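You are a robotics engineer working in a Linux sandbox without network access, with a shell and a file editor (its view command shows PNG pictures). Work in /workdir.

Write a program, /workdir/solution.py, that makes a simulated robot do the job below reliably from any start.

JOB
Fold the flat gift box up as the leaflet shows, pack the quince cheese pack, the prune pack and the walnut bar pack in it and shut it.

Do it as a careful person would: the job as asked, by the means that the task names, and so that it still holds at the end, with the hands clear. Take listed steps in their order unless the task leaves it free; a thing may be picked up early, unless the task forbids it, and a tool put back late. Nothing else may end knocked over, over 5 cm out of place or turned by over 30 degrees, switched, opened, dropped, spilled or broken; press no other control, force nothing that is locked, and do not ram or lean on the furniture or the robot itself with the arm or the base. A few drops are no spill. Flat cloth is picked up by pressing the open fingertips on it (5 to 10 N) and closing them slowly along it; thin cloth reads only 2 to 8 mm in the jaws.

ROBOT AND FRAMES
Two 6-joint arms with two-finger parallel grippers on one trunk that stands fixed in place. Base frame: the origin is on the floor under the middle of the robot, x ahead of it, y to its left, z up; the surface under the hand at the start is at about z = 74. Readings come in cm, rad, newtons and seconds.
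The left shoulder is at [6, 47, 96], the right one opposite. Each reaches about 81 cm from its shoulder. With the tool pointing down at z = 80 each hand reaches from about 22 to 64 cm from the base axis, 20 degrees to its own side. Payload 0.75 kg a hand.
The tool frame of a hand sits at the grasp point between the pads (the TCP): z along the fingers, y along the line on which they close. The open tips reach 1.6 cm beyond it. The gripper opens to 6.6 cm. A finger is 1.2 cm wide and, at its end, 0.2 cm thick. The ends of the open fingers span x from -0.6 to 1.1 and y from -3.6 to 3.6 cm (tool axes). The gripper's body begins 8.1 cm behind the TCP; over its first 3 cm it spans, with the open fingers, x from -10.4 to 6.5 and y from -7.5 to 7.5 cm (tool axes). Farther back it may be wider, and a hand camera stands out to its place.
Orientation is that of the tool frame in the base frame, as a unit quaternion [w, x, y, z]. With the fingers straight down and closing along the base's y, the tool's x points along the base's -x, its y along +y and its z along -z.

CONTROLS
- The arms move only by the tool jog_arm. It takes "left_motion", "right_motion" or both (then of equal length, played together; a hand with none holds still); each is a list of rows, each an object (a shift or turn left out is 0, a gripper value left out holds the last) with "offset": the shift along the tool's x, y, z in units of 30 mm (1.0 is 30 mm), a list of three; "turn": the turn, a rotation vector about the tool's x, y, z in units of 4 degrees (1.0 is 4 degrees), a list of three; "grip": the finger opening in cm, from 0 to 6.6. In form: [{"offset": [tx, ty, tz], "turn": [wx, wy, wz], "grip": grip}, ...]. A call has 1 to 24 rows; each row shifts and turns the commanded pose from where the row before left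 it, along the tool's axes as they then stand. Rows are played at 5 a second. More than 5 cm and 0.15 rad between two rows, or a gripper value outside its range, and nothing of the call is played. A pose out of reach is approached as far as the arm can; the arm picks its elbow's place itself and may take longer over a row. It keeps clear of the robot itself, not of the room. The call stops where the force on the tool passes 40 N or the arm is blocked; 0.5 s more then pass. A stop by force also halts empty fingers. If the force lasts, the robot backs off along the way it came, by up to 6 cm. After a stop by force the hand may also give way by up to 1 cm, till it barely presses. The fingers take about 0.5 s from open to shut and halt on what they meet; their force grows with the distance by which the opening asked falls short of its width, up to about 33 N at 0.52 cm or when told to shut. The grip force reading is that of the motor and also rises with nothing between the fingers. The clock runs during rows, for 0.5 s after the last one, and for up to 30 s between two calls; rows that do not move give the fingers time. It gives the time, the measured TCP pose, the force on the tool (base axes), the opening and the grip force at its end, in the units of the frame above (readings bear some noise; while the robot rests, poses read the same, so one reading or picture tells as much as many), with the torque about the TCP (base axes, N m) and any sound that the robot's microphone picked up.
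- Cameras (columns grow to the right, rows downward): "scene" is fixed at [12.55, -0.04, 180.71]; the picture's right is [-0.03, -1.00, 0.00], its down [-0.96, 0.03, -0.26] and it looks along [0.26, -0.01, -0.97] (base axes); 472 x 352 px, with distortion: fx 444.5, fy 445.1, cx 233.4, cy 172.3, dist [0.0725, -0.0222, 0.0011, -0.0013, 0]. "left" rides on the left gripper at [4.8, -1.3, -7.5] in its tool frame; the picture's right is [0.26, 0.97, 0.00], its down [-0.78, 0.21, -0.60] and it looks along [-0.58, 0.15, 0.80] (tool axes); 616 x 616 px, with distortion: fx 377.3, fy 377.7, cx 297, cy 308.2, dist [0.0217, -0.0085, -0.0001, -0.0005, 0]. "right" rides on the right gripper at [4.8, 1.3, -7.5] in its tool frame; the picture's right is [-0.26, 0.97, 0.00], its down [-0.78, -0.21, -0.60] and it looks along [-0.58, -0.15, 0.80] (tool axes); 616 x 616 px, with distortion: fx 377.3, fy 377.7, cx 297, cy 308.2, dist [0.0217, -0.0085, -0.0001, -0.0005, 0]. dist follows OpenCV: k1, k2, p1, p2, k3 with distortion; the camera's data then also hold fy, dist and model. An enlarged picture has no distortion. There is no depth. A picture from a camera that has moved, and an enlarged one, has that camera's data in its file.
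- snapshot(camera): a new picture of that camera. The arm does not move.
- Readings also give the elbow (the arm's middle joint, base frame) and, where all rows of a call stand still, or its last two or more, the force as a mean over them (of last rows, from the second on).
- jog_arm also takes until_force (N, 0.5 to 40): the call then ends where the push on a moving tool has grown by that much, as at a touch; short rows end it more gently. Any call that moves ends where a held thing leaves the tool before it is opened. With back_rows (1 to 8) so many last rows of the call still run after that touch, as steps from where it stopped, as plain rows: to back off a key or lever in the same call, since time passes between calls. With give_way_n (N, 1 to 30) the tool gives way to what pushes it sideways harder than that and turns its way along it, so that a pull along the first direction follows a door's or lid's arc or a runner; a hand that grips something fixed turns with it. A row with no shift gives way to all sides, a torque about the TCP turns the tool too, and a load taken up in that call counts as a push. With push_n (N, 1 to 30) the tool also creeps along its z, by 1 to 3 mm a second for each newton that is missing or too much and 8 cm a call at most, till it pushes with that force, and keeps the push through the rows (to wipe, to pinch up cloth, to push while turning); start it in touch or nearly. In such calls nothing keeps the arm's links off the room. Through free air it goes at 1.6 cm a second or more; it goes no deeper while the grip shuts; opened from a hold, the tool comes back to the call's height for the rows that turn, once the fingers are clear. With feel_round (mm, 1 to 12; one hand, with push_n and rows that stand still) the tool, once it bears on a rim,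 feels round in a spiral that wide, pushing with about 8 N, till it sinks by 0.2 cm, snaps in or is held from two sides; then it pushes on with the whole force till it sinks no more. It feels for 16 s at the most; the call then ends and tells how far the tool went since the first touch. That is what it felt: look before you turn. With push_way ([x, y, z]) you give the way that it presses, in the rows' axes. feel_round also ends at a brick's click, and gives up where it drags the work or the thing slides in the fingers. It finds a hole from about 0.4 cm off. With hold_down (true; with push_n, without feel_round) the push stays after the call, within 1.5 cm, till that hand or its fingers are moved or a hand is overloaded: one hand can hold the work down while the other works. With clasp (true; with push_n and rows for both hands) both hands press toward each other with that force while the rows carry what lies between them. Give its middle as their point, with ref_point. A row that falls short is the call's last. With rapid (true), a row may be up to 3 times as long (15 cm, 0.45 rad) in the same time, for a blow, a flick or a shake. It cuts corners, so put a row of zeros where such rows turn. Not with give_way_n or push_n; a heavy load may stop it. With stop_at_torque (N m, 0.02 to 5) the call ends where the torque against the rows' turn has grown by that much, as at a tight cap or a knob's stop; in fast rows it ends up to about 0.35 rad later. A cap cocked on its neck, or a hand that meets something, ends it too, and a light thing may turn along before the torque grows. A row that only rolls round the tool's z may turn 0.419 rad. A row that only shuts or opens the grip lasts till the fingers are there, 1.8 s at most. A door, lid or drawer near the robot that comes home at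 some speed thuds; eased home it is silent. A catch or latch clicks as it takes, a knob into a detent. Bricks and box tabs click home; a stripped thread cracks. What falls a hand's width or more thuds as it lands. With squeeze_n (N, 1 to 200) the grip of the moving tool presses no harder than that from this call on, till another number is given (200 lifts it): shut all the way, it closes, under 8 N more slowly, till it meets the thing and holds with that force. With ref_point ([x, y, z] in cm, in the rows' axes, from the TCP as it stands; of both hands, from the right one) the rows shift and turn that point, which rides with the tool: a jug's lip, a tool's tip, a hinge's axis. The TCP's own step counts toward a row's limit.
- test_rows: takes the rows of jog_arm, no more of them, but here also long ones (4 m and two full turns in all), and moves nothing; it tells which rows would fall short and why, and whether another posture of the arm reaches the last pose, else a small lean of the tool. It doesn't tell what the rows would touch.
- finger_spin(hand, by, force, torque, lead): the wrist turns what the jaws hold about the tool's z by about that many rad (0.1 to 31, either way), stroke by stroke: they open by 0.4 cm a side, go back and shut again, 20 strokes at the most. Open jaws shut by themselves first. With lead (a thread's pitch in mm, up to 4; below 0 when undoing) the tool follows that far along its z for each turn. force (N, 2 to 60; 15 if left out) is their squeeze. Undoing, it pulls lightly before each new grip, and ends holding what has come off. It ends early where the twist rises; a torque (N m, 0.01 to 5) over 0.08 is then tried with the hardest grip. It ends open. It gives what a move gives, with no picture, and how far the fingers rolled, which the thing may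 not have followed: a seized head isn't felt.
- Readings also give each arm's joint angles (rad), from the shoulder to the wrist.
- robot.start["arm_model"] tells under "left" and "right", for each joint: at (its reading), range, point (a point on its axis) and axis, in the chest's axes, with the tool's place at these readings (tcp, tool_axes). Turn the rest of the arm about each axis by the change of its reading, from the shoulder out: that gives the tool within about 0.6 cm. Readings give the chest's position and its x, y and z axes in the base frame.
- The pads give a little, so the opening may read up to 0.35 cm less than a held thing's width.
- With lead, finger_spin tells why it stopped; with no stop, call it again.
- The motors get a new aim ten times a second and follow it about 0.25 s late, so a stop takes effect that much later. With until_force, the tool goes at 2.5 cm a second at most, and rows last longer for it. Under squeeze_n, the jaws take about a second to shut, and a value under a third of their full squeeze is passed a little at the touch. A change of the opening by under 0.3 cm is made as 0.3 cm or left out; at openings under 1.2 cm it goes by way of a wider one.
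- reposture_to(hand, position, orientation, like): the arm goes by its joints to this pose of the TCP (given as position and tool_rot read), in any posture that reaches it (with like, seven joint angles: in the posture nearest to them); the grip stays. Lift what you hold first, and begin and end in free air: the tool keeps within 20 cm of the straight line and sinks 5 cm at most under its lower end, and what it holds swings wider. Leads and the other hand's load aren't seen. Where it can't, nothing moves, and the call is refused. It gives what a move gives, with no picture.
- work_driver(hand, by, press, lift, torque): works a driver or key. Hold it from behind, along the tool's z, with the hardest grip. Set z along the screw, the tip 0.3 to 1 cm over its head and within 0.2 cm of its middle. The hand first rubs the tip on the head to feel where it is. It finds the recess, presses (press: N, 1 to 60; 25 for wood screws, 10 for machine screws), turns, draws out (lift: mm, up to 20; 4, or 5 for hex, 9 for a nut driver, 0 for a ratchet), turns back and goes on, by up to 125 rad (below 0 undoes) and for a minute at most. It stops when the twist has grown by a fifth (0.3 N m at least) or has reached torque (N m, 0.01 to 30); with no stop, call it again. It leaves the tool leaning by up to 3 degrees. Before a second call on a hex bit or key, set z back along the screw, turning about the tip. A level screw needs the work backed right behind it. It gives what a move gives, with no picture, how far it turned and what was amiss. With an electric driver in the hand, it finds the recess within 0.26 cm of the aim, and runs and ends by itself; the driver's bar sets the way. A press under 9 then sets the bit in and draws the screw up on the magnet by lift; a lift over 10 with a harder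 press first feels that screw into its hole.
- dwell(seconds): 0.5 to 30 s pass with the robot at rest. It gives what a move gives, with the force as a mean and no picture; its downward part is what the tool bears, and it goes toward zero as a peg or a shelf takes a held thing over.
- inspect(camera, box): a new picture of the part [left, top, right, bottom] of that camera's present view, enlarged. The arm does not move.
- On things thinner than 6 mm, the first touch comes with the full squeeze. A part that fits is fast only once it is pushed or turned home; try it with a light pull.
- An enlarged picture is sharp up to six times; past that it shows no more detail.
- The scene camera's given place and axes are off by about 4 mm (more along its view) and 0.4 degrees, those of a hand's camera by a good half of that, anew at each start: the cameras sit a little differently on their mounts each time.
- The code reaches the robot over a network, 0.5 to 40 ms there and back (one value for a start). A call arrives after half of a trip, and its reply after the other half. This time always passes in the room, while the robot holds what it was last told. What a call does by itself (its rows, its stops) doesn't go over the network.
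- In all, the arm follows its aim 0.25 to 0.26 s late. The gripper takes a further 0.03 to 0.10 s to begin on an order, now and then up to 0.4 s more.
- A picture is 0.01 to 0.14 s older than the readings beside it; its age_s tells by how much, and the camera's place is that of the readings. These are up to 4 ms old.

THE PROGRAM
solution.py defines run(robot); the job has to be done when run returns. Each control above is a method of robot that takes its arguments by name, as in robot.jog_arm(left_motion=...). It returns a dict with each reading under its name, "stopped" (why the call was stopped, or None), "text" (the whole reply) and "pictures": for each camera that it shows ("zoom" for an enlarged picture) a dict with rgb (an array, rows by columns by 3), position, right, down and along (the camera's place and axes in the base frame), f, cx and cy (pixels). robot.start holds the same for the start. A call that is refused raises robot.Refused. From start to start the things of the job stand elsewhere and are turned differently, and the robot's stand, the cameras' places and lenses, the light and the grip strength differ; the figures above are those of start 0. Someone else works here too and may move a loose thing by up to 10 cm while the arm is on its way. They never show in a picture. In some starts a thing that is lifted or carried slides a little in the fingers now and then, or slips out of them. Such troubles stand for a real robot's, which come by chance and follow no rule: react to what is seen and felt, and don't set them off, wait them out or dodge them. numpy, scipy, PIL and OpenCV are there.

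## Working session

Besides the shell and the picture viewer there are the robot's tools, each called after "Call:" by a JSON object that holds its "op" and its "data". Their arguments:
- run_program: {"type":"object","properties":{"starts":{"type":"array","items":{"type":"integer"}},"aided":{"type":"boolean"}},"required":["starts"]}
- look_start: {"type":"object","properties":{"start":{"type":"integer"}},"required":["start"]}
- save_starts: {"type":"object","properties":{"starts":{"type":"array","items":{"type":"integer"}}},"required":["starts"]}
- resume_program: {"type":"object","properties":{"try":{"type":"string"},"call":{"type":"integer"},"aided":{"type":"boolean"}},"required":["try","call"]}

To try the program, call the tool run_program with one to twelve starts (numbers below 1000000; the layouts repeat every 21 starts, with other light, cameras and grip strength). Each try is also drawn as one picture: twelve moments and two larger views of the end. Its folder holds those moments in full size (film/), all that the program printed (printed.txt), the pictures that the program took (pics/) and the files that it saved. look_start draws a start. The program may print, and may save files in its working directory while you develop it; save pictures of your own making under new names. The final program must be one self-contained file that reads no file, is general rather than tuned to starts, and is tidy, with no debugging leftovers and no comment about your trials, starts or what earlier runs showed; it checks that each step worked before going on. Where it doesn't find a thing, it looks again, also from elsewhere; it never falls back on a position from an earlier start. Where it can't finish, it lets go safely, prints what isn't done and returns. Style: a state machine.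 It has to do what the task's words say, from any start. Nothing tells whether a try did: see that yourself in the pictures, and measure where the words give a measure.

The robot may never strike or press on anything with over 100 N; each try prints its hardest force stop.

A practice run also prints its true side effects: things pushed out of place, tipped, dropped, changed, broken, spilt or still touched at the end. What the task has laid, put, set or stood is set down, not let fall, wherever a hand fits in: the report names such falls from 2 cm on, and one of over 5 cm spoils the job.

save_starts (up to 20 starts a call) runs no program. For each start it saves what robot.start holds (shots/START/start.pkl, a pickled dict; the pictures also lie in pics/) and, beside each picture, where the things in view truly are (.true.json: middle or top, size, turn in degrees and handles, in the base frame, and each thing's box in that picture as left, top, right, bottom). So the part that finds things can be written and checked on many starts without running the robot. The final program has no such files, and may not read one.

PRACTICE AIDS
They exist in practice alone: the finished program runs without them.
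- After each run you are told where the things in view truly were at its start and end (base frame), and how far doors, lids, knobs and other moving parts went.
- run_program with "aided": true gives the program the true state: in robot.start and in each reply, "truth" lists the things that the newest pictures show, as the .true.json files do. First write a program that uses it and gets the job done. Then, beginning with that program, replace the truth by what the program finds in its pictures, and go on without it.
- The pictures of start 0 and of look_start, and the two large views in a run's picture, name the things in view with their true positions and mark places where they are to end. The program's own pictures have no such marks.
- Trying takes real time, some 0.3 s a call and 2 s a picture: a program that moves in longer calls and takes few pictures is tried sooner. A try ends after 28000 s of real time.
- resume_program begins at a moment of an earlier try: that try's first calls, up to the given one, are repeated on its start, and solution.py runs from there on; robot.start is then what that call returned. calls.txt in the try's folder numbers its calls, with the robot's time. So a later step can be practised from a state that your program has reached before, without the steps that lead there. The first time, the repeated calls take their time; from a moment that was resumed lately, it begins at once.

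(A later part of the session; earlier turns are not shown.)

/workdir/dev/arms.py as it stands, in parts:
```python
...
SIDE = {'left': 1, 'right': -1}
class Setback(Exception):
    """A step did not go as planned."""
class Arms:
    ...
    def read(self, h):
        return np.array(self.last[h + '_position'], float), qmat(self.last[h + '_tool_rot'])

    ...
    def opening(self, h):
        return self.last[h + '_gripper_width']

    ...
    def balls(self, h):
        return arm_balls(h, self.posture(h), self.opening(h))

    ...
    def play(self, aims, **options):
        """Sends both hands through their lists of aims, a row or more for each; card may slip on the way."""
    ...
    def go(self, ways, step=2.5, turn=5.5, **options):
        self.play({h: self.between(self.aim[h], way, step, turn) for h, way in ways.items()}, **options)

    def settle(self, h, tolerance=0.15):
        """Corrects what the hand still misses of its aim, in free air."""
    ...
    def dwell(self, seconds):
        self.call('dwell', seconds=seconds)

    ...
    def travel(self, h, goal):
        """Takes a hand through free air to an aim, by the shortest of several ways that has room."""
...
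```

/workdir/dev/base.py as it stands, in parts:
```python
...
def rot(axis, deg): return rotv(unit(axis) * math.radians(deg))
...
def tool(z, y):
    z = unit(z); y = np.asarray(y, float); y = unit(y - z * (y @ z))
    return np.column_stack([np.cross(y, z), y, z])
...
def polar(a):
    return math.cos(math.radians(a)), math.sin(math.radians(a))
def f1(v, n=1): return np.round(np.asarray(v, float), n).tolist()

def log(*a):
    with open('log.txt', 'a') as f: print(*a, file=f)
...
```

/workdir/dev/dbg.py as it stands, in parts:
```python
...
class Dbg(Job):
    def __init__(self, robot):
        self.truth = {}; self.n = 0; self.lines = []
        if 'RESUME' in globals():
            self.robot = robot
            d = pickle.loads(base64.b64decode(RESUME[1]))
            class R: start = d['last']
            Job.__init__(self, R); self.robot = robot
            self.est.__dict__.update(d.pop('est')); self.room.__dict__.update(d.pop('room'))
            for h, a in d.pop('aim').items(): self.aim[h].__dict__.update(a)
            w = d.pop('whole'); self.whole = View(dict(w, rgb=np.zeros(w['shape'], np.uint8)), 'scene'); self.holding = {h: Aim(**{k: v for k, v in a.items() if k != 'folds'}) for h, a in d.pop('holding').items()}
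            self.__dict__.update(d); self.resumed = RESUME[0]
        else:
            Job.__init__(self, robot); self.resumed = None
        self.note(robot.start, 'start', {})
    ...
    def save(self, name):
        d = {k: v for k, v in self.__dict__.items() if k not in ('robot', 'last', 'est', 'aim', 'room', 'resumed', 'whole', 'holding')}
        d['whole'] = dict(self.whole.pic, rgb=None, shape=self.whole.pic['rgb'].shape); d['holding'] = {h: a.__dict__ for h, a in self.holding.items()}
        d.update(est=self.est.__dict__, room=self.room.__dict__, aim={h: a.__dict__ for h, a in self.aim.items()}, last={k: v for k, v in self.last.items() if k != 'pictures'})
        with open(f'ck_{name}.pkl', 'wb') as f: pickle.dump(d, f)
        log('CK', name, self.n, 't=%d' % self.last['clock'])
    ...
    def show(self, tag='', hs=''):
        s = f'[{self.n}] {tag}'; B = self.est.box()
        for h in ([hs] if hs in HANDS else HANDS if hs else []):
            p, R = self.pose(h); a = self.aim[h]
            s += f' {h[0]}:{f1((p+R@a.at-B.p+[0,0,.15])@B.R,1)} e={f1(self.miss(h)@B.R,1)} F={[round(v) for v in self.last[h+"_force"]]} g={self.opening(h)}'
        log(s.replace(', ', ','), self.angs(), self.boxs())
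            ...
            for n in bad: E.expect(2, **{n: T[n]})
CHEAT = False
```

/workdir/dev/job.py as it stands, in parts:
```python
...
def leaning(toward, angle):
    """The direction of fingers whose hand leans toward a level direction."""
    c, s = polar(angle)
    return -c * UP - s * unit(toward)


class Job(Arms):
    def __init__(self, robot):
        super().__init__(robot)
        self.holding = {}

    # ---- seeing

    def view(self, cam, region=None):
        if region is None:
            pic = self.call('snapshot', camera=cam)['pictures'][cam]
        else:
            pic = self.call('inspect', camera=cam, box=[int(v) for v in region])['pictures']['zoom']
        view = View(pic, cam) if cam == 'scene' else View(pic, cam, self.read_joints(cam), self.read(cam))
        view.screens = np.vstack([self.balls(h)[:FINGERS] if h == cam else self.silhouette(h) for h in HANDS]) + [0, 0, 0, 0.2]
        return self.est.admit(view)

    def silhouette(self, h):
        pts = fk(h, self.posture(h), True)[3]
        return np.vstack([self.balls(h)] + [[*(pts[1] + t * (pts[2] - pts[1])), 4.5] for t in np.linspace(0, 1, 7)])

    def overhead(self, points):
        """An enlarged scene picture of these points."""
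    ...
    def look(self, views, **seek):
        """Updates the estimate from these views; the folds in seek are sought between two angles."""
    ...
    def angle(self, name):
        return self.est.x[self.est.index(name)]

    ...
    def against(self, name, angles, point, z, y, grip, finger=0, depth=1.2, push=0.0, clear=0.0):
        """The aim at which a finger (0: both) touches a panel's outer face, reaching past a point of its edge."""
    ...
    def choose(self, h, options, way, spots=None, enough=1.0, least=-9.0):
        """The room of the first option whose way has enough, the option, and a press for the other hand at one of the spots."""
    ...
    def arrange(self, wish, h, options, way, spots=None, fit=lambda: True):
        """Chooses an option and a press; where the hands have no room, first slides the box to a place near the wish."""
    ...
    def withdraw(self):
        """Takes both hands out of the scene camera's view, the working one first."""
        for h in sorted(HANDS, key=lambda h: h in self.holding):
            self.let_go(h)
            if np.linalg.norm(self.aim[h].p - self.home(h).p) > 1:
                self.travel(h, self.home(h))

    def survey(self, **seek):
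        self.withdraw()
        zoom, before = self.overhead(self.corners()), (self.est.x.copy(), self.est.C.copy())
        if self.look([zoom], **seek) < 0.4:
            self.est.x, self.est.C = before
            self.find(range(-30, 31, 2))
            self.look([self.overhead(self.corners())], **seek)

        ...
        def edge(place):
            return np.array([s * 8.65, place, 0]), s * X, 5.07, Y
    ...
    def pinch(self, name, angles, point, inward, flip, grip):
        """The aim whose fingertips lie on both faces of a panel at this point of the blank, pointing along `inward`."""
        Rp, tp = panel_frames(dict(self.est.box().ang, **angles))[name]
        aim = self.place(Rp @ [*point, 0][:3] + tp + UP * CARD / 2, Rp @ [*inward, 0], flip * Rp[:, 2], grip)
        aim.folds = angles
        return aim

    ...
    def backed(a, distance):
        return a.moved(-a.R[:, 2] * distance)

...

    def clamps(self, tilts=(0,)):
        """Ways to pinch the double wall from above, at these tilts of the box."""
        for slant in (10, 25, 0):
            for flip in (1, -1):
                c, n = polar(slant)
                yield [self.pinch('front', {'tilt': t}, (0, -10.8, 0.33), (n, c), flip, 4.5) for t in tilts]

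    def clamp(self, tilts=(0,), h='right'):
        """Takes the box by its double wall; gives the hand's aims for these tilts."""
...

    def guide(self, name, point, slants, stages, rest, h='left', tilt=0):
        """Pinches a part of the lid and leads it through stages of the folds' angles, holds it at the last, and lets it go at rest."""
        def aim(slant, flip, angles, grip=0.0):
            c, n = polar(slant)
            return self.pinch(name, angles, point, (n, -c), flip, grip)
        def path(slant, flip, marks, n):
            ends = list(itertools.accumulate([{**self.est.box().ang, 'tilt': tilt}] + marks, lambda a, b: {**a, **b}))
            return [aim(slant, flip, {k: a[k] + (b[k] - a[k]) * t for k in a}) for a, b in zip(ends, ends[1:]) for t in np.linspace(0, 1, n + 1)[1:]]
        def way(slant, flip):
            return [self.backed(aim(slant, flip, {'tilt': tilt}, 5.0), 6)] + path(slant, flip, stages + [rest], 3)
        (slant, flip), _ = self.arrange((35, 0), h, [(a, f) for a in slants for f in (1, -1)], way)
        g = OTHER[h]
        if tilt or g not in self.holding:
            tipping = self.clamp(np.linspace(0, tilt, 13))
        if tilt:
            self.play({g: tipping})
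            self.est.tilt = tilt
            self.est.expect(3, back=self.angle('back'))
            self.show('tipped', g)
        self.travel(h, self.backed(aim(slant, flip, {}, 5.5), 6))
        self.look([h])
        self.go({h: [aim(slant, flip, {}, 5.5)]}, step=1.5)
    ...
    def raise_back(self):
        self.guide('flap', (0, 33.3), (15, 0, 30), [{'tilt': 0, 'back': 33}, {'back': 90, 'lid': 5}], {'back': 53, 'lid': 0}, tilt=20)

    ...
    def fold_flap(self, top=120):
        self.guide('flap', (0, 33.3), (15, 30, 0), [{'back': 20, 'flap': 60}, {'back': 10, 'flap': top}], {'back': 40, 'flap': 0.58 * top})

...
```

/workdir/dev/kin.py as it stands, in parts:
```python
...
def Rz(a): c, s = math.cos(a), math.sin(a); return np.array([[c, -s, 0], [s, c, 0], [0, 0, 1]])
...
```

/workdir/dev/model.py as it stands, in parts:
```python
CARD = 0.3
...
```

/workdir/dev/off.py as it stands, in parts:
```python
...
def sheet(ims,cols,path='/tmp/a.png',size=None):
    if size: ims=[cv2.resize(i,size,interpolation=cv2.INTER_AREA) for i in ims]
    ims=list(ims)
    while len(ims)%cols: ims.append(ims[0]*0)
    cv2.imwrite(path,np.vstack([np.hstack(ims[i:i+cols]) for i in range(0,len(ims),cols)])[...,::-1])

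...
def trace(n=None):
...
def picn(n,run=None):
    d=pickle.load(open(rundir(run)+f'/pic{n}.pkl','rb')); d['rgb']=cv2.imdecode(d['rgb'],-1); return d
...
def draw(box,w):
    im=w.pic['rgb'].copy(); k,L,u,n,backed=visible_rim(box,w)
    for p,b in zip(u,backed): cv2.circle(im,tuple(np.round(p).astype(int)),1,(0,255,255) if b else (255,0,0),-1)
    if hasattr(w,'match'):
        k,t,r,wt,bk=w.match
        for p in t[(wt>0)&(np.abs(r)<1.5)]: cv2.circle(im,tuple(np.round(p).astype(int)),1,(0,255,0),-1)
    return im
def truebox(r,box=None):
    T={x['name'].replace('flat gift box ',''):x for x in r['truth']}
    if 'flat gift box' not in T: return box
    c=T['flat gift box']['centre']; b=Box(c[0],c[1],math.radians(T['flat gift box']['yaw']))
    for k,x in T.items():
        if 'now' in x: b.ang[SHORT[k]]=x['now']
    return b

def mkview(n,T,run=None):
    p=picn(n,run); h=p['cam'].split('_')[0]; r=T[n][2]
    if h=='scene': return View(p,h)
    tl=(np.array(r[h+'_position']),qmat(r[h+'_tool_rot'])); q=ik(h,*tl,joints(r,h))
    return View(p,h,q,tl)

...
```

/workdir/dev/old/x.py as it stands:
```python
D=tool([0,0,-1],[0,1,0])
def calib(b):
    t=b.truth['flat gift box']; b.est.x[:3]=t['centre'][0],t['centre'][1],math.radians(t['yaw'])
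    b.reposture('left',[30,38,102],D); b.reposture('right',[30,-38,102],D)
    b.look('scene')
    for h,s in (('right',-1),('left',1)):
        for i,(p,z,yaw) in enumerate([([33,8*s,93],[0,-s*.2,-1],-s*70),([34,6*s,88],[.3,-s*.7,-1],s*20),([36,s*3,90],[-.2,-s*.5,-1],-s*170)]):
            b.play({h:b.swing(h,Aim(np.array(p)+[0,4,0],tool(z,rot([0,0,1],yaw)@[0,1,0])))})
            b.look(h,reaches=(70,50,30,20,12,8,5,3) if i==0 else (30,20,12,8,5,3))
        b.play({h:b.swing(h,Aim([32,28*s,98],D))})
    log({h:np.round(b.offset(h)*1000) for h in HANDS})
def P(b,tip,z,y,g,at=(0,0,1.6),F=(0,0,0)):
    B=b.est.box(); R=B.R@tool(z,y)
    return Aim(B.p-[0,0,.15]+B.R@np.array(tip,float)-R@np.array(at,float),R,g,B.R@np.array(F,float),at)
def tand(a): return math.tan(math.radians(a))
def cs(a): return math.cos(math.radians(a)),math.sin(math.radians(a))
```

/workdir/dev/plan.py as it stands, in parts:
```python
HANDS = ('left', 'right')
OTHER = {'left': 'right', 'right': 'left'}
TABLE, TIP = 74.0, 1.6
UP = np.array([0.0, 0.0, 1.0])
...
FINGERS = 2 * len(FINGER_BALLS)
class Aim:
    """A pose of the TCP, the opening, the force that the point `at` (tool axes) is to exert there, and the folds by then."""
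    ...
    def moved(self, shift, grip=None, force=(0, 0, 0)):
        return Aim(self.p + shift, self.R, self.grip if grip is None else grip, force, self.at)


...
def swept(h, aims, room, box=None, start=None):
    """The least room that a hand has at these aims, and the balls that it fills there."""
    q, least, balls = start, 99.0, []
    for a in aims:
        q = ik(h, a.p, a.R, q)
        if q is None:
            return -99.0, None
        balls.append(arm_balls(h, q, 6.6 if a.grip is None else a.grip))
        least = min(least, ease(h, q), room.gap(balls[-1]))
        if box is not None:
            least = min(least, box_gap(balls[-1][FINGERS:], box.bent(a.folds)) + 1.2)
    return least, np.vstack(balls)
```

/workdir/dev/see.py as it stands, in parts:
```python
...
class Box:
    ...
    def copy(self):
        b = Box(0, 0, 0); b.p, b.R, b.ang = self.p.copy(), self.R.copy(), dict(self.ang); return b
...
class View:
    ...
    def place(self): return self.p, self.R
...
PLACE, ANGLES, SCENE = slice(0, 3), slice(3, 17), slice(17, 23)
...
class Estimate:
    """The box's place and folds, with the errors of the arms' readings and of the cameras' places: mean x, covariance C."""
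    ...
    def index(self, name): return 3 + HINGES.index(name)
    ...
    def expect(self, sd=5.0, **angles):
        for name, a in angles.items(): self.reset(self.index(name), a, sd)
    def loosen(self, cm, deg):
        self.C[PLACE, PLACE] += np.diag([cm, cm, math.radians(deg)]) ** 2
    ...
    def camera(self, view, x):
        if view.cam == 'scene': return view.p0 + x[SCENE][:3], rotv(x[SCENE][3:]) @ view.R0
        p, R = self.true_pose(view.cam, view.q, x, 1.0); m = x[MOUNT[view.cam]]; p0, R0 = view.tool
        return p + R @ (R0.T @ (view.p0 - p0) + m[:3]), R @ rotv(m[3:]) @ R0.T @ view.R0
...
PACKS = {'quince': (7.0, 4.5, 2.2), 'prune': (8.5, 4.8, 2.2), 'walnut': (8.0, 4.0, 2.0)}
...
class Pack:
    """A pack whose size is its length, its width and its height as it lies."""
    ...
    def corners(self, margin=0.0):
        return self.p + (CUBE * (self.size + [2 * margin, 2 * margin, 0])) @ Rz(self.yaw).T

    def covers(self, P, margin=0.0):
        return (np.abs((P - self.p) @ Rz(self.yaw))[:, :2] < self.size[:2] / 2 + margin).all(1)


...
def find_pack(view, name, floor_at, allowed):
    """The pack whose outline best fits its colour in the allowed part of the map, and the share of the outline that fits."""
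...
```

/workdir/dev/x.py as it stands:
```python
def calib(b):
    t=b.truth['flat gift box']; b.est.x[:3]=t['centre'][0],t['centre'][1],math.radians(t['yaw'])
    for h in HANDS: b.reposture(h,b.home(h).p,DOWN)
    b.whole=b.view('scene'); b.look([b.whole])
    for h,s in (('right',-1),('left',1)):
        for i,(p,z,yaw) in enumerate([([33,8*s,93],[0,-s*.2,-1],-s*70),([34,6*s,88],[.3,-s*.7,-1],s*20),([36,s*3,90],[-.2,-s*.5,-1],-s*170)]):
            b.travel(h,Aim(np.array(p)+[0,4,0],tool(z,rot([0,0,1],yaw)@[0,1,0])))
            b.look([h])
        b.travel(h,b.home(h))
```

```bash
cd /workdir/dev; python3 - <<'E'
s=open('job.py').read()
s=s.replace("""        self.holding = {}

""","""        self.holding, self.packs, self.held = {}, {}, None

""",1)
s=s.replace("""        view.screens = np.vstack([self.balls(h)[:FINGERS] if h == cam else self.silhouette(h) for h in HANDS]) + [0, 0, 0, 0.2]
""","""        view.screens = np.vstack([self.balls(h)[:FINGERS] if h == cam else self.silhouette(h) for h in HANDS]
                                 + [pack.balls() for pack in self.packs.values()]) + [0, 0, 0, 0.2]
""",1)
a=s.index("    def clamps(self"); b=s.index("    def guide(self")
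s=s[:a]+'''    def clamp(self, carry, h='right'):
        """Takes the box by its double wall; gives the aims that `carry` makes of the grasp."""
        def grasp(slant, flip):
            c, n = polar(slant)
            return self.pinch('front', {}, (0, -10.8, 0.33), (n, c), flip, 4.5)
        _, option, _ = self.choose(h, [(a, f) for a in (10, 25, 0, -15) for f in (1, -1)], lambda *o: [grasp(*o)] + carry(grasp(*o))[3::4])
        if option is None:
            raise Setback('the box is out of reach')
        self.travel(h, self.backed(grasp(*option), 6.5))
        self.look([h])
        self.go({h: [grasp(*option)]}, step=1.5)
        self.settle(h)
        self.play({h: [grasp(*option).moved(0, 0.0, -2 * UP)] * 3})
        self.show('clamp', h)
        self.holding[h] = self.aim[h]
        if not 0.5 < self.opening(h) < 1.3:
            raise Setback('the double wall is not between the fingers')
        return carry(self.aim[h])

    def tipped(self, a, tilts):
        """The aims of a hand that holds the box and tips it about its front edge."""
        box, aims = self.est.box(), []
        pivot = box.p + box.R @ [0, -9.31, -CARD / 2]
        for tilt in tilts:
            turn = rot(box.R @ X, tilt)
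            aims.append(Aim(pivot + turn @ (a.p - pivot), turn @ a.R, a.grip, a.force))
            aims[-1].folds = {'tilt': tilt}
        return aims

    def slid(self, a, place, n=21):
        """The aims of a hand that takes the box along to a place."""
        box, aims = self.est.box(), []
        for t in np.linspace(0, 1, n):
            turn = Rz((place[2] - box.yaw) * t)
            aims.append(Aim(box.p + turn @ (a.p - box.p) + t * np.array([*(place[:2] - box.p[:2]), 0]), turn @ a.R, a.grip, a.force))
            aims[-1].folds = None
        return aims

    def carry_box(self, *place):
        self.withdraw()
        self.go({'right': self.clamp(lambda a: self.slid(a, place))})
        self.holding['right'] = self.aim['right']
        self.est.x[PLACE] = place
        self.est.loosen(0.7, 2)
        self.survey()

'''+s[b:]
s=s.replace("tipping = self.clamp(np.linspace(0, tilt, 13))","tipping = self.clamp(lambda a: self.tipped(a, np.linspace(0, tilt, 13)))")
s=s.replace("{'back': 53, 'lid': 0}, tilt=20)","{'back': 36, 'lid': -1}, tilt=20)").replace("{'back': 40, 'flap': 0.58 * top})","{'back': 20, 'flap': 0.58 * top})")
s+='''
    def stand_lid(self, h='left'):
        """Pushes the lid up from behind, so that it comes to rest nearly upright."""
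        def aim(swing, flip, back, lid, **kw):
            pitch = np.interp(back + lid, [20, 128], [25, 55])
            z = rot(UP, swing) @ [0, -polar(pitch)[0], -polar(pitch)[1]]
            a = self.against('lid', {'back': back, 'lid': lid}, (0, 29.6), z, flip * np.cross(z, UP), 0.0, 0, 0.0, **kw)
            a.folds = {'back': back, 'lid': lid}
            return a
        def start(swing, flip):
            return aim(swing, flip, max(13, self.angle('back') - 5), self.angle('lid'), clear=0.4)
        def way(*o):
            return [start(*o).moved(self.est.box().R @ [0, 5, 1]), start(*o), aim(*o, 55, 0), aim(*o, 90, 38)]
        option, _ = self.arrange((35, 0), h, [(a, f) for a in (15, 0, 30) for f in (1, -1)], way)
        if OTHER[h] not in self.holding:
            self.clamp(lambda a: [a])
        self.travel(h, way(*option)[0])
        rise = [aim(*option, a, 0, push=0.5) for a in np.linspace(self.angle('back'), 90, 14)]
        self.go({h: [start(*option)] + rise + [aim(*option, 90, a, push=0.7) for a in np.linspace(0, 38, 7)]}, turn=7)
        self.show('stood', h)
        self.dwell(8)
        self.go({h: [aim(*option, 90 - 43 * t, 38 - 17 * t) for t in np.linspace(0, 1, 10)] + [aim(*option, 47, 21, clear=5)]}, turn=7)
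        self.est.expect(4, back=47, lid=21)
        self.survey()

    # ---- packing

    def floor(self, place):
        box = self.est.box()
        within = place is not None and (np.abs((np.r_[place, 0] - box.p) @ box.R)[:2] < 8.6).all()
        return TABLE + CARD * within

    def sight(self, name, view, near=None, within=13.0):
        def allowed(P):
            close = True if near is None else np.linalg.norm(P[:, :2] - near.p[:2], axis=1) < within + 4
            return (P[:, 0] > self.room.near_edge - 2) & (P[:, 0] < 68) & (np.abs(P[:, 1]) < 60) & close
        pack, share = find_pack(view, name, self.floor, allowed)
        self.seen_pack(name, view, pack, share)
        if share > 0.7:
            self.packs[name] = pack
        return pack, share

    def locate(self, name):
        """Finds a pack in the scene picture, with both hands out of the way."""
        self.withdraw()
        self.whole = self.view('scene')
        pack, _ = self.sight(name, self.whole)
        if pack is not None and self.sight(name, self.overhead(pack.corners(3)), pack, 4)[1] > 0.7:
            return self.packs[name]
        raise Setback(f'the {name} pack is not in sight')

    def grasp(self, pack, lean, flip, grip, lift=0.0):
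        along = Rz(pack.yaw) @ X
        R = tool(leaning(along, lean), flip * np.cross(UP, along))
        middle = pack.p + UP * (pack.size[2] - 0.9 + 0.4 * abs(polar(lean)[1]) + lift)
        return Aim(middle - R[:, 2] * 0.8, R, grip)

    def transfer(self, pack, goal, lean, flip, turns):
        """The aims that carry a pack to its goal, no higher than other packs and the box demand."""
        box, aims = self.est.box(), []
        turn = (goal.yaw - pack.yaw + math.pi / 2) % math.pi - math.pi / 2 + turns * math.pi
        for t in np.linspace(0, 1, 2 + int(max(np.linalg.norm(goal.p - pack.p) / 2, abs(turn) / 0.13))):
            there = Pack(pack.name, *(pack.p + t * (goal.p - pack.p))[:2], pack.yaw + t * turn, TABLE, pack.size)
            free = np.linalg.norm(np.maximum(np.abs((there.p - box.p) @ box.R)[:2] - 9.3, 0)) - 5
            aims.append(self.grasp(there, lean, flip, 0.0, np.clip(9.5 - free, 3.6, 7.6) if self.angle('far') > 45 else 3.6))
        return aims, Pack(pack.name, *goal.p[:2], pack.yaw + turn, goal.p[2], pack.size)

    def move_pack(self, name, goal_of, h='right'):
        pack = self.packs[name]
        def way(lean, flip, turns):
            aims, goal = self.transfer(pack, goal_of(), lean, flip, turns)
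            return [self.grasp(pack, lean, flip, 6.6, 9), self.grasp(pack, lean, flip, 6.6)] + aims[::3] + [aims[-1], self.grasp(goal, lean, flip, 6.0)]
        options = [(a * s, f, n) for a in (0, 12, 24, 35) for n in (0, 1, -1) for s in (1, -1)[:1 + (a > 0)] for f in (1, -1)]
        room, option, _ = self.choose(h, options, way, enough=1.5, least=0.0)
        log('   pack', name, room, option)
        if option is None:
            raise Setback(f'the {name} pack is out of reach')
        lean, flip, turns = option
        wide = min(6.6, pack.size[1] + (2.0 if pack.p[2] == TABLE else 1.3))
        for _ in range(3):
            hover = self.grasp(pack, lean, flip, wide, 9)
            self.travel(h, hover.moved(hover.R[:, 0] * 2))
            seen, share = self.sight(name, self.view(h), pack)
            if share <= 0.7:
                raise Setback(f'the {name} pack is not where it was')
            seen.yaw = pack.yaw + (seen.yaw - pack.yaw + math.pi / 2) % math.pi - math.pi / 2
            pack, shift = seen, np.linalg.norm(seen.p - pack.p)
            if shift < 2:
                break
        self.go({h: [self.grasp(pack, lean, flip, wide, 3)]})
        self.settle(h, 0.25)
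        self.go({h: [self.grasp(pack, lean, flip, wide)]}, step=1.5)
        self.play({h: [self.grasp(pack, lean, flip, 0.0)] * 6}, squeeze_n=15)
        self.show('grasp', h)
        if abs(self.opening(h) - pack.size[1] + 0.1) > 0.45:
            raise Setback(f'the {name} pack is not between the fingers')
        self.carrying = True
        del self.packs[name]
        aims, goal = self.transfer(pack, goal_of(), *option)
        self.go({h: aims}, turn=8)
        if goal.p[2] > TABLE:
            self.packs[name] = Pack(name, *goal.p[:2], goal.yaw, TABLE + 7.6)
            self.look([h])
            aims, goal = self.transfer(goal, goal_of(), lean, flip, 0)
        self.go({h: [aims[-1], self.grasp(goal, lean, flip, 0.0, 3)]})
        self.settle(h, 0.25)
        self.go({h: [self.grasp(goal, lean, flip, 0.0, 0.5), self.grasp(goal, lean, flip, 0.0).moved(0, force=-2 * UP)]}, step=1)
        self.show('down', h)
        self.carrying, self.packs[name] = False, goal
        loose = self.grasp(goal, lean, flip, pack.size[1] + 0.9)
        self.play({h: [loose] * 3}, squeeze_n=200)
        self.go({h: [loose.moved(UP * 8)]})

    def berth(self, name):
        x, y, turn = {'quince': (3.3, 3.5, 90), 'prune': (-3.4, 2.9, 90), 'walnut': (2.8, -4.0, 0)}[name]
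        box = self.est.box()
        return Pack(name, *(box.p + box.R @ [x, y, 0])[:2], box.yaw + math.radians(turn), TABLE + CARD)

    def pack(self, name):
        self.locate(name)
        self.move_pack(name, lambda: self.berth(name))
        self.survey()
        self.locate(name)

    # ---- shutting

    def wing_push(self, h, option, back, lid, wing, **kw):
        """Closed fingertips on a wing's outer face, near its front end."""
        s, (inward, pitch, roll) = -SIDE[h], option
        name = 'far_wing' if s > 0 else 'near_wing'
        z = np.array([-s * polar(inward)[1], polar(inward)[0] * polar(pitch)[0], -polar(inward)[0] * polar(pitch)[1]])
        a = self.against(name, {'back': back, 'lid': lid, name: wing}, (s * 10.95, 27.2), z, rot(z, roll) @ np.cross(z, X), 0.0, 0, 0.0, **kw)
        a.folds = {'back': back, 'lid': lid, 'far_wing': wing, 'near_wing': wing}
        return a

    def tuck_wings(self, top=110):
        rest = {n: self.angle(n) for n in ('back', 'lid')}
        def way(h):
            return lambda *o: [self.wing_push(h, o, *rest.values(), 65, clear=5), self.wing_push(h, o, *rest.values(), top),
                               self.wing_push(h, o, 90, 38, top), self.wing_push(h, o, 90, 71, top)]
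        options = {'left': [(a, p, r) for a in (50, 42, 60) for p in (120, 140, 100) for r in (180, 90, 270, 0)],
                   'right': [(a, p, r) for a, p in ((50, 40), (42, 40), (33, 30), (27, 20)) for r in (90, 270, 180, 0)]}
        chosen = {}
        for h in HANDS:
            room, chosen[h], _ = self.choose(h, options[h], way(h))
            log('   wings', h, room, chosen[h])
        for h in HANDS:
            self.travel(h, way(h)(*chosen[h])[0])
        for h in HANDS:
            self.look([h])
        rest = {n: self.angle(n) for n in ('back', 'lid')}
        def both(steps, shift=(0,), **kw):
            ahead = self.est.box().R @ -Y
            ways = {h: [self.wing_push(h, chosen[h], *step, **kw) for step in steps] for h in HANDS}
            self.go({h: [a.moved(ahead * d, force=a.force) for a, d in zip(aims, np.linspace(shift[0], shift[-1], len(aims)))] for h, aims in ways.items()})
        both([(*rest.values(), 65)], clear=1.0)
        for h in HANDS:
            self.settle(h, 0.25)
        both([(*rest.values(), a) for a in np.linspace(65, 88, 4)], push=1.0)
        both([(*rest.values(), a) for a in np.linspace(88, top, 4)], push=3.0)
        self.show('wings', 'both')
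        self.view('scene')
        both([(np.interp(t, [0, 1], [rest['back'], 90]), np.interp(t, [0, 1], [rest['lid'], 34]), top) for t in np.linspace(0, 1, 14)], (0, 1), push=3.0)
        self.show('upright', 'both')
        both([(90, a, top) for a in np.linspace(34, 52, 6)], (1,), push=3.0)
        self.show('entering', 'both')
        both([(90, a, top) for a in np.linspace(52, 71, 6)], (1,), push=3.0)
        self.show('in', 'both')
        self.view('scene')
        self.dwell(10)
        both([(90, 71, a) for a in (100, 90, 85)], (1,))
        both([(90, 71, 88)], (1,), clear=5)
        self.show('off', 'both')
        self.est.x[:2] += (self.est.box().R @ -Y)[:2] * 0.6
        self.est.loosen(0.6, 2)
        self.est.expect(4, back=86, lid=66, far_wing=86, near_wing=86)
        self.survey()
'''
open('job.py','w').write(s)
s=open('see.py').read()
s=s.replace('''    def covers(self, P''','''    def balls(self):
        spots = np.array([[u, v, 0.5] for u in (-0.33, 0, 0.33) for v in (-0.22, 0.22)]) * self.size
        return np.column_stack([self.p + spots @ Rz(self.yaw).T, np.full(6, 2.0)])

    def covers(self, P''')
open('see.py','w').write(s)
s=open('plan.py').read()
s=s.replace("        if box is not None:\n","        if box is not None and a.folds is not None:\n")
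open('plan.py','w').write(s)
s=open('dbg.py').read()
s=s.replace("CHEAT = False","""    def seen_pack(self, name, view, pack, share):
        t = [v for k, v in self.truth.items() if k.startswith(name)]
        if pack is None: return log(f'[{self.n}] pack {name} {view.cam[0]} NONE')
        d = np.r_[pack.p[:2], math.degrees(pack.yaw)]
        if t: d -= [*t[0]['centre'][:2], t[0]['yaw']]; d[2] = (d[2] + 90) % 180 - 90
        B = self.est.box(); v = self.truth.get('flat gift box'); more = ''
        if t and v and pack.p[2] > TABLE: more = f"true in box {f1((np.array(t[0]['centre']) - v['centre']) @ Rz(math.radians(v['yaw'])))} {(t[0]['yaw'] - v['yaw']) % 180:.0f} tilt {t[0]['tilt']}"
        log(f'[{self.n}] pack {name} {view.cam[0]} {share:.2f} d={f1(d)} {"SIDE" if pack.size[2] > 3 else ""} {more}'.replace(', ', ','))
CHEAT = False""")
s=s.replace("'whole', 'holding')}","'whole', 'holding', 'packs')}\n        d['packs'] = {n: k.__dict__ for n, k in self.packs.items()}")
s=s.replace("            self.__dict__.update(d); self.resumed","            for n, k in d.pop('packs', {}).items(): self.packs[n] = Pack(n, 0, 0, 0, 0); self.packs[n].__dict__.update(k)\n            self.__dict__.update(d); self.resumed")
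open('dbg.py','w').write(s)
E
cat > e1.py <<'E'
CHEAT=True
def run(robot):
    b = Dbg(robot); b.room.least_y=-4.0
    b.stand_lid(); b.save('stood')
    b.carry_box(35,0,math.radians(-50)); b.save('turned')
    for n in PACKS: b.pack(n); b.save(n)
    b.tuck_wings(); b.save('wings')
E
./mk x.py e1.py 38 flap
```

```text
resume 038_start5 call 290
```

Call:
{"op": "resume_program", "data": {"try": "038_start5", "call": 290, "aided": true}}

```text
start 5: the program ran to its end; ended at 912 s after 116 calls; force stops 1, the hardest at 40 N; side effects: sweet box lid is still touched; sweet box right dust is still touched; picture: runs/039_start5/film.png
truly, at the start (base frame, cm): flat gift box middle [33.8, 5.1, 74.1], turned -8.0 degrees; quince cheese pack middle [29.9, -26.1, 75.1], turned -164.0 degrees; flat gift box inside top [33.8, 5.3, 74.3], turned -8.0 degrees; prune pack middle [32.3, -41.4, 75.1], turned -73.0 degrees; walnut bar pack middle [42.2, -21.0, 75.0], turned 80.0 degrees; flat gift box front wall middle [32.1, -6.5, 74.1], turned to -0.0 degrees (shut 90.0, open 0.0); flat gift box wall top middle [31.7, -9.3, 74.1], turned to -0.0 degrees (shut 90.0, open 0.0); flat gift box left front ear middle [21.0, -4.9, 74.1], turned to -0.0 degrees (shut 90.0, open 0.0); flat gift box left side middle [22.6, 6.7, 74.1], turned to 0.0 degrees (shut 90.0, open 0.0); flat gift box inner wall middle [31.3, -12.1, 74.1], turned to 0.0 degrees (shut 90.0, open 0.0); flat gift box right front ear middle [43.2, -8.1, 74.1], turned to -0.0 degrees (shut 90.0, open 0.0); flat gift box right side middle [44.9, 3.6, 74.1], turned to 0.0 degrees (shut 90.0, open 0.0); flat gift box back wall middle [35.4, 16.8, 74.1], turned to -0.0 degrees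 (shut 90.0, open 0.0); flat gift box left back ear middle [24.3, 18.3, 74.1], turned to 0.0 degrees (shut 90.0, open 0.0); flat gift box right back ear middle [46.5, 15.1, 74.1], turned to 0.0 degrees (shut 90.0, open 0.0); flat gift box lid middle [37.0, 27.9, 74.1], turned to 0.0 degrees (shut 90.0, open 0.0)
truly, at the end (base frame, cm): flat gift box middle [31.5, 0.0, 74.1], turned -28.0 degrees; quince cheese pack middle [36.4, 1.5, 75.4], turned 61.0 degrees; flat gift box inside top [31.6, 0.2, 74.3], turned -28.0 degrees; prune pack middle [30.0, 4.4, 75.4], turned -118.0 degrees; walnut bar pack middle [32.5, -4.8, 75.3], turned 151.0 degrees; flat gift box lid middle [33.0, 2.8, 85.6], turned to 42.4 degrees (shut 90.0, open 0.0); flat gift box left lid wing middle [24.2, 5.9, 84.6], turned to 58.4 degrees (shut 90.0, open 0.0); flat gift box right lid wing middle [40.4, -2.9, 84.6], turned to 59.1 degrees (shut 90.0, open 0.0); flat gift box lid flap middle [29.2, -4.1, 91.2], turned to 65.3 degrees (shut 90.0, open 0.0); flat gift box right side middle [39.2, -4.1, 76.7], turned to 88.4 degrees (shut 90.0, open 0.0); flat gift box left side middle [23.8, 4.2, 76.7], turned to 88.4 degrees (shut 90.0, open 0.0); flat gift box left back ear middle [30.3, 10.2, 76.8], turned to 98.2 degrees (shut 90.0, open 0.0); flat gift box back wall middle [35.8, 8.1, 76.7], turned to 90.8 degrees (shut 90.0, open 0.0); flat gift box wall top middle [27.3, -7.7, 79.3], turned to 80.3 degrees (shut 90.0, open 0.0); flat gift box inner wall middle [27.5, -7.4, 76.9], turned to 98.8 degrees (shut 90.0, open 0.0); flat gift box right back ear middle [40.7, 4.6, 76.8], turned to 98.1 degrees (shut 90.0, open 0.0)
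truly, parts that move: flat gift box front wall turns from 90 (shut) to 0 (open) degrees: -0 at the start, -0 to 90.4 on the way, 89.4 at the end; flat gift box wall top turns from 90 (shut) to 0 (open) degrees: -0 at the start, -0 to 87.9 on the way, 80.3 at the end; flat gift box left front ear turns from 90 (shut) to 0 (open) degrees: -0 at the start, -0 to -0 on the way, -0 at the end; flat gift box left side turns from 90 (shut) to 0 (open) degrees: 0 at the start, 0 to 89.8 on the way, 88.4 at the end; flat gift box inner wall turns from 90 (shut) to 0 (open) degrees: 0 at the start, 0 to 98.8 on the way, 98.8 at the end; flat gift box right front ear turns from 90 (shut) to 0 (open) degrees: -0 at the start, -0 to -0 on the way, -0 at the end; flat gift box right side turns from 90 (shut) to 0 (open) degrees: 0 at the start, 0 to 89.5 on the way, 88.4 at the end; flat gift box back wall turns from 90 (shut) to 0 (open) degrees: -0 at the start, -2.1 to 90.8 on the way, 90.8 at the end
```

```bash
cd /workdir/dev; ./l
```

```text
   choose left 0.3 (0, -1) 
   place (np.float64(0.29845037984708256), (np.float64(35.0), np.float64(0.0), 0.0))
[292] look l 0.61 49 d=[-0.2,-0.7,-0.3]   
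[295] dragged l:[-0.1,-5.1,0.6] e=[0.0,0.4,0.1] F=[-5,11,6] g=4.96 r:[-1.0,-41.3,26.9] e=[-0.3,-0.1,0.5] F=[3,2,0] g=6.59  box=35.9,2.0,-1
[298] look s 0.76 408 d=[-0.3,-0.5,-0.5]   box=35.9,1.9,-1
   choose left 0.4 (0, -1) 
[300] look r* 0.45 54 d=[-0.3,-0.5,-0.6]   
[304] clamp r:[0.3,-8.6,2.0] e=[0.3,0.2,0.2] F=[1,2,8] g=0.85 inner=95 top=86 box=35.9,2.2,-1
[308] stood l:[0.3,0.2,18.6] e=[0.3,0.3,1.0] F=[-10,14,1] g=0.0 back=90 lid=35 flap=64 far_be=90 box=36.1,2.1,-2
[314] look s* 0.74 419 d=[-0.3,-0.5,-0.4]  back=42 inner=94 near_be=85 lid=16 flap=65 far_be=86 top=85 box=36.2,2.0,-2
CK stood 314 t=778
[316] look r* 0.43 51 d=[-0.3,-0.5,-0.4]   
[320] clamp r:[-0.1,-8.9,1.8] e=[-0.1,-0.1,0.0] F=[-5,-6,6] g=0.81 inner=96 
[324] look s* 0.47 259 d=[-0.2,-0.4,-0.1] WRONG {top: 87/84} back=39 inner=95 lid=15 far_be?=85 top=84 box=35.4,0.8,-50
CK turned 324 t=797
[325] pack quince s 0.90 d=[-0.3,-0.1,-0.2]  
[326] pack quince s 1.00 d=[-0.3,-0.1,-0.4]  
   pack quince 1.5376935871175401 (12, 1, 1)
[328] pack quince r 1.00 d=[-0.4,-0.4,-0.6]  
[333] grasp r:[16.8,-21.7,0.6] e=[-0.1,0.1,-0.0] F=[1,1,3] g=4.44  
[336] look r 0.71 80 d=[-0.3,-0.5,-0.1]   
[340] down r:[3.5,3.6,0.9] e=[0.2,-0.1,-0.0] F=[2,1,6] g=4.48  
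[345] look s* 0.50 274 d=[-0.3,-0.5,-0.1]   
[346] pack quince s 1.00 d=[-0.1,-0.4,0.0]  true in box [3.5,3.5,1.3] 90 tilt 0
[347] pack quince s 1.00 d=[-0.4,-0.5,0.0]  true in box [3.5,3.5,1.3] 90 tilt 0
CK quince 347 t=831
[348] pack prune s 0.90 d=[-0.4,0.1,-2.6]  
[349] pack prune s 1.00 d=[-0.5,0.0,-1.0]  
   pack prune 2.1553910297109304 (-12, 1, 0)
[351] pack prune r 1.00 d=[-0.4,-0.5,-0.6]  
[356] grasp r:[30.1,-29.1,0.6] e=[-0.1,0.3,-0.0] F=[-2,-1,4] g=4.74  
[359] look r 0.69 20 d=[-0.3,-0.5,-0.1]   
[363] down r:[-3.4,3.0,1.0] e=[-0.0,-0.0,0.1] F=[-5,-8,5] g=4.74  
[367] look s* 0.46 253 d=[-0.3,-0.4,-0.1]   
[368] pack prune s 0.94 d=[-0.1,-0.4,1.5]  true in box [-3.6,2.7,1.3] 92 tilt 0
[369] pack prune s 0.97 d=[-0.2,-0.5,0.9]  true in box [-3.6,2.7,1.3] 92 tilt 0
CK prune 369 t=860
[370] pack walnut s 1.00 d=[-0.3,-0.3,-0.5]  
[371] pack walnut s 1.00 d=[-0.5,-0.3,-0.8]  
   pack walnut 3.4500775960784913 (0, 1, 0)
[373] pack walnut r 1.00 d=[-0.3,-0.6,-0.4]  
[378] grasp r:[21.0,-8.8,0.3] e=[-0.1,0.1,0.0] F=[-1,-1,5] g=3.92  
[380] look r* 0.35 23 d=[-0.3,-0.5,-0.0]   
[384] down r:[2.9,-4.0,0.6] e=[0.1,-0.0,0.0] F=[0,1,6] g=3.92  
[388] look s* 0.44 240 d=[-0.2,-0.4,-0.2]   box=35.3,0.7,-50
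[389] pack walnut s 0.94 d=[-0.2,-0.3,-1.1]  true in box [3.1,-3.9,1.2] 0 tilt 0
[390] pack walnut s 1.00 d=[-0.3,-0.4,-1.1]  true in box [3.1,-3.9,1.2] 0 tilt 0
CK walnut 390 t=884
   wings left 1.562671491168148 (50, 120, 180)
   wings right -4.168405366828576 (27, 20, 0)
[394] look l* 0.32 29 d=[-0.2,-0.4,-0.2]   
[395] look r* 0.62 8 d=[0.2,-0.3,-0.2]   
[402] wings l:[-8.1,18.4,15.9] e=[-0.3,0.9,-0.0] F=[-11,9,2] g=0.0 r:[9.0,17.7,16.0] e=[1.1,0.2,0.1] F=[10,0,-4] g=0.0 back=48 near_be=86 lid=16 far_be=86 far_wing=83 box=35.5,0.6,-51
[404] upright l:[-7.2,-0.9,15.8] e=[0.7,0.5,1.4] F=[1,0,4] g=0.0 r:[6.7,-1.3,15.8] e=[-1.2,0.1,1.3] F=[6,5,-6] g=0.0 back=90 near_be=90 lid=38 far_wing=66 box=32.5,2.3,-39
[405] entering l:[-6.3,-2.7,14.6] e=[1.7,1.1,3.6] F=[-4,16,22] g=0.0 r:[8.0,-2.5,14.4] e=[0.0,1.2,3.4] F=[4,1,13] g=0.0 back=91 front=89 near_be=94 near_wing=62 lid=42 far_wing=62 far=88 box=31.7,1.1,-34
  STOP 406 stopped in row 5 (left hand): the force on the tool passed its limit at 40 N (the readings are from after the stop); the commanded pose is now the mea
ace(shift[0], shift[-1], len(aims)))] for h, aims in ways.items()})
    ~~~~~~~^^^^^^^^^^^^^^^^^^^^^^^^^^^^^^^^^^^^^^^^^^^^^^^^^^^^^^^^^^^^^^^^^^^^^^^^^^^^^^^^^^^^^^^^^^^^^^^^^^^^^^^^^^^^^^^^^^^^^^^^^^^^^^^^^^^^^^^^^
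  File "solution.py", line 688, in go
    self.play({h: self.between(self.aim[h], way, step, turn) for h, way in ways.items()}, **options)
    ~~~~~~~~~^^^^^^^^^^^^^^^^^^^^^^^^^^^^^^^^^^^^^^^^^^^^^^^^^^^^^^^^^^^^^^^^^^^^^^^^^^^^^^^^^^^^^^^
  File "solution.py", line 667, in play
    raise Setback(why)
<run_path>.Setback: stopped in row 5 (left hand): the force on the tool passed its limit at 40 N (the readings are from after the stop); the commanded pose is now the measured one
```

```bash
cd /workdir/dev; cat > /tmp/d.py <<'E'
exec(open('/workdir/dev/off.py').read())
T=trace(39); T={t[0]:t for t in T}
ims=[]
for n in (388,394,395):
    p=picn(n,39); w=mkview(n,T,39); E=Estimate(); E.__dict__.update(picn(n,39)['est']); E.x=T[n+1][5].copy(); w.p,w.R=E.camera(w,E.x)
    ims.append(cv2.resize(draw(E.box(),w),(616,616)))
sheet(ims,3)
for n in range(390,406):
    r=T[n][2]; B=truebox(r); E=Estimate(); E.x=T[n][5]; e=E.box()
    print(n,T[n][4],{k:(round(e.ang[k]),round(B.ang[k]) if B else None) for k in('back','lid','near_wing','far_wing')})
E
python3 /tmp/d.py
```

```text
390 inspect {'back': (42, 39), 'lid': (16, 15), 'near_wing': (66, 65), 'far_wing': (66, 65)}
391 jog_arm {'back': (42, 39), 'lid': (16, 15), 'near_wing': (66, 65), 'far_wing': (66, 65)}
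392 jog_arm {'back': (42, 39), 'lid': (16, 15), 'near_wing': (66, 65), 'far_wing': (66, 65)}
393 jog_arm {'back': (42, 39), 'lid': (16, 15), 'near_wing': (66, 65), 'far_wing': (66, 65)}
394 snapshot {'back': (42, 39), 'lid': (16, 15), 'near_wing': (66, 65), 'far_wing': (66, 65)}
395 snapshot {'back': (41, 39), 'lid': (17, 15), 'near_wing': (66, 65), 'far_wing': (66, 65)}
396 jog_arm {'back': (41, 39), 'lid': (17, 15), 'near_wing': (66, 65), 'far_wing': (66, 65)}
397 jog_arm {'back': (41, 39), 'lid': (17, 15), 'near_wing': (66, 65), 'far_wing': (66, 65)}
398 jog_arm {'back': (41, 39), 'lid': (17, 15), 'near_wing': (66, 65), 'far_wing': (66, 65)}
399 jog_arm {'back': (41, 39), 'lid': (17, 15), 'near_wing': (66, 65), 'far_wing': (66, 65)}
400 jog_arm {'back': (41, 39), 'lid': (17, 15), 'near_wing': (66, 65), 'far_wing': (66, 65)}
401 jog_arm {'back': (41, 47), 'lid': (17, 16), 'near_wing': (66, 66), 'far_wing': (66, 72)}
402 jog_arm {'back': (41, 48), 'lid': (17, 16), 'near_wing': (66, 65), 'far_wing': (66, 83)}
403 snapshot {'back': (41, 48), 'lid': (17, 16), 'near_wing': (66, 65), 'far_wing': (66, 83)}
404 jog_arm {'back': (41, 90), 'lid': (17, 38), 'near_wing': (66, 65), 'far_wing': (66, 66)}
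405 jog_arm {'back': (41, 91), 'lid': (17, 42), 'near_wing': (66, 62), 'far_wing': (66, 62)}
```

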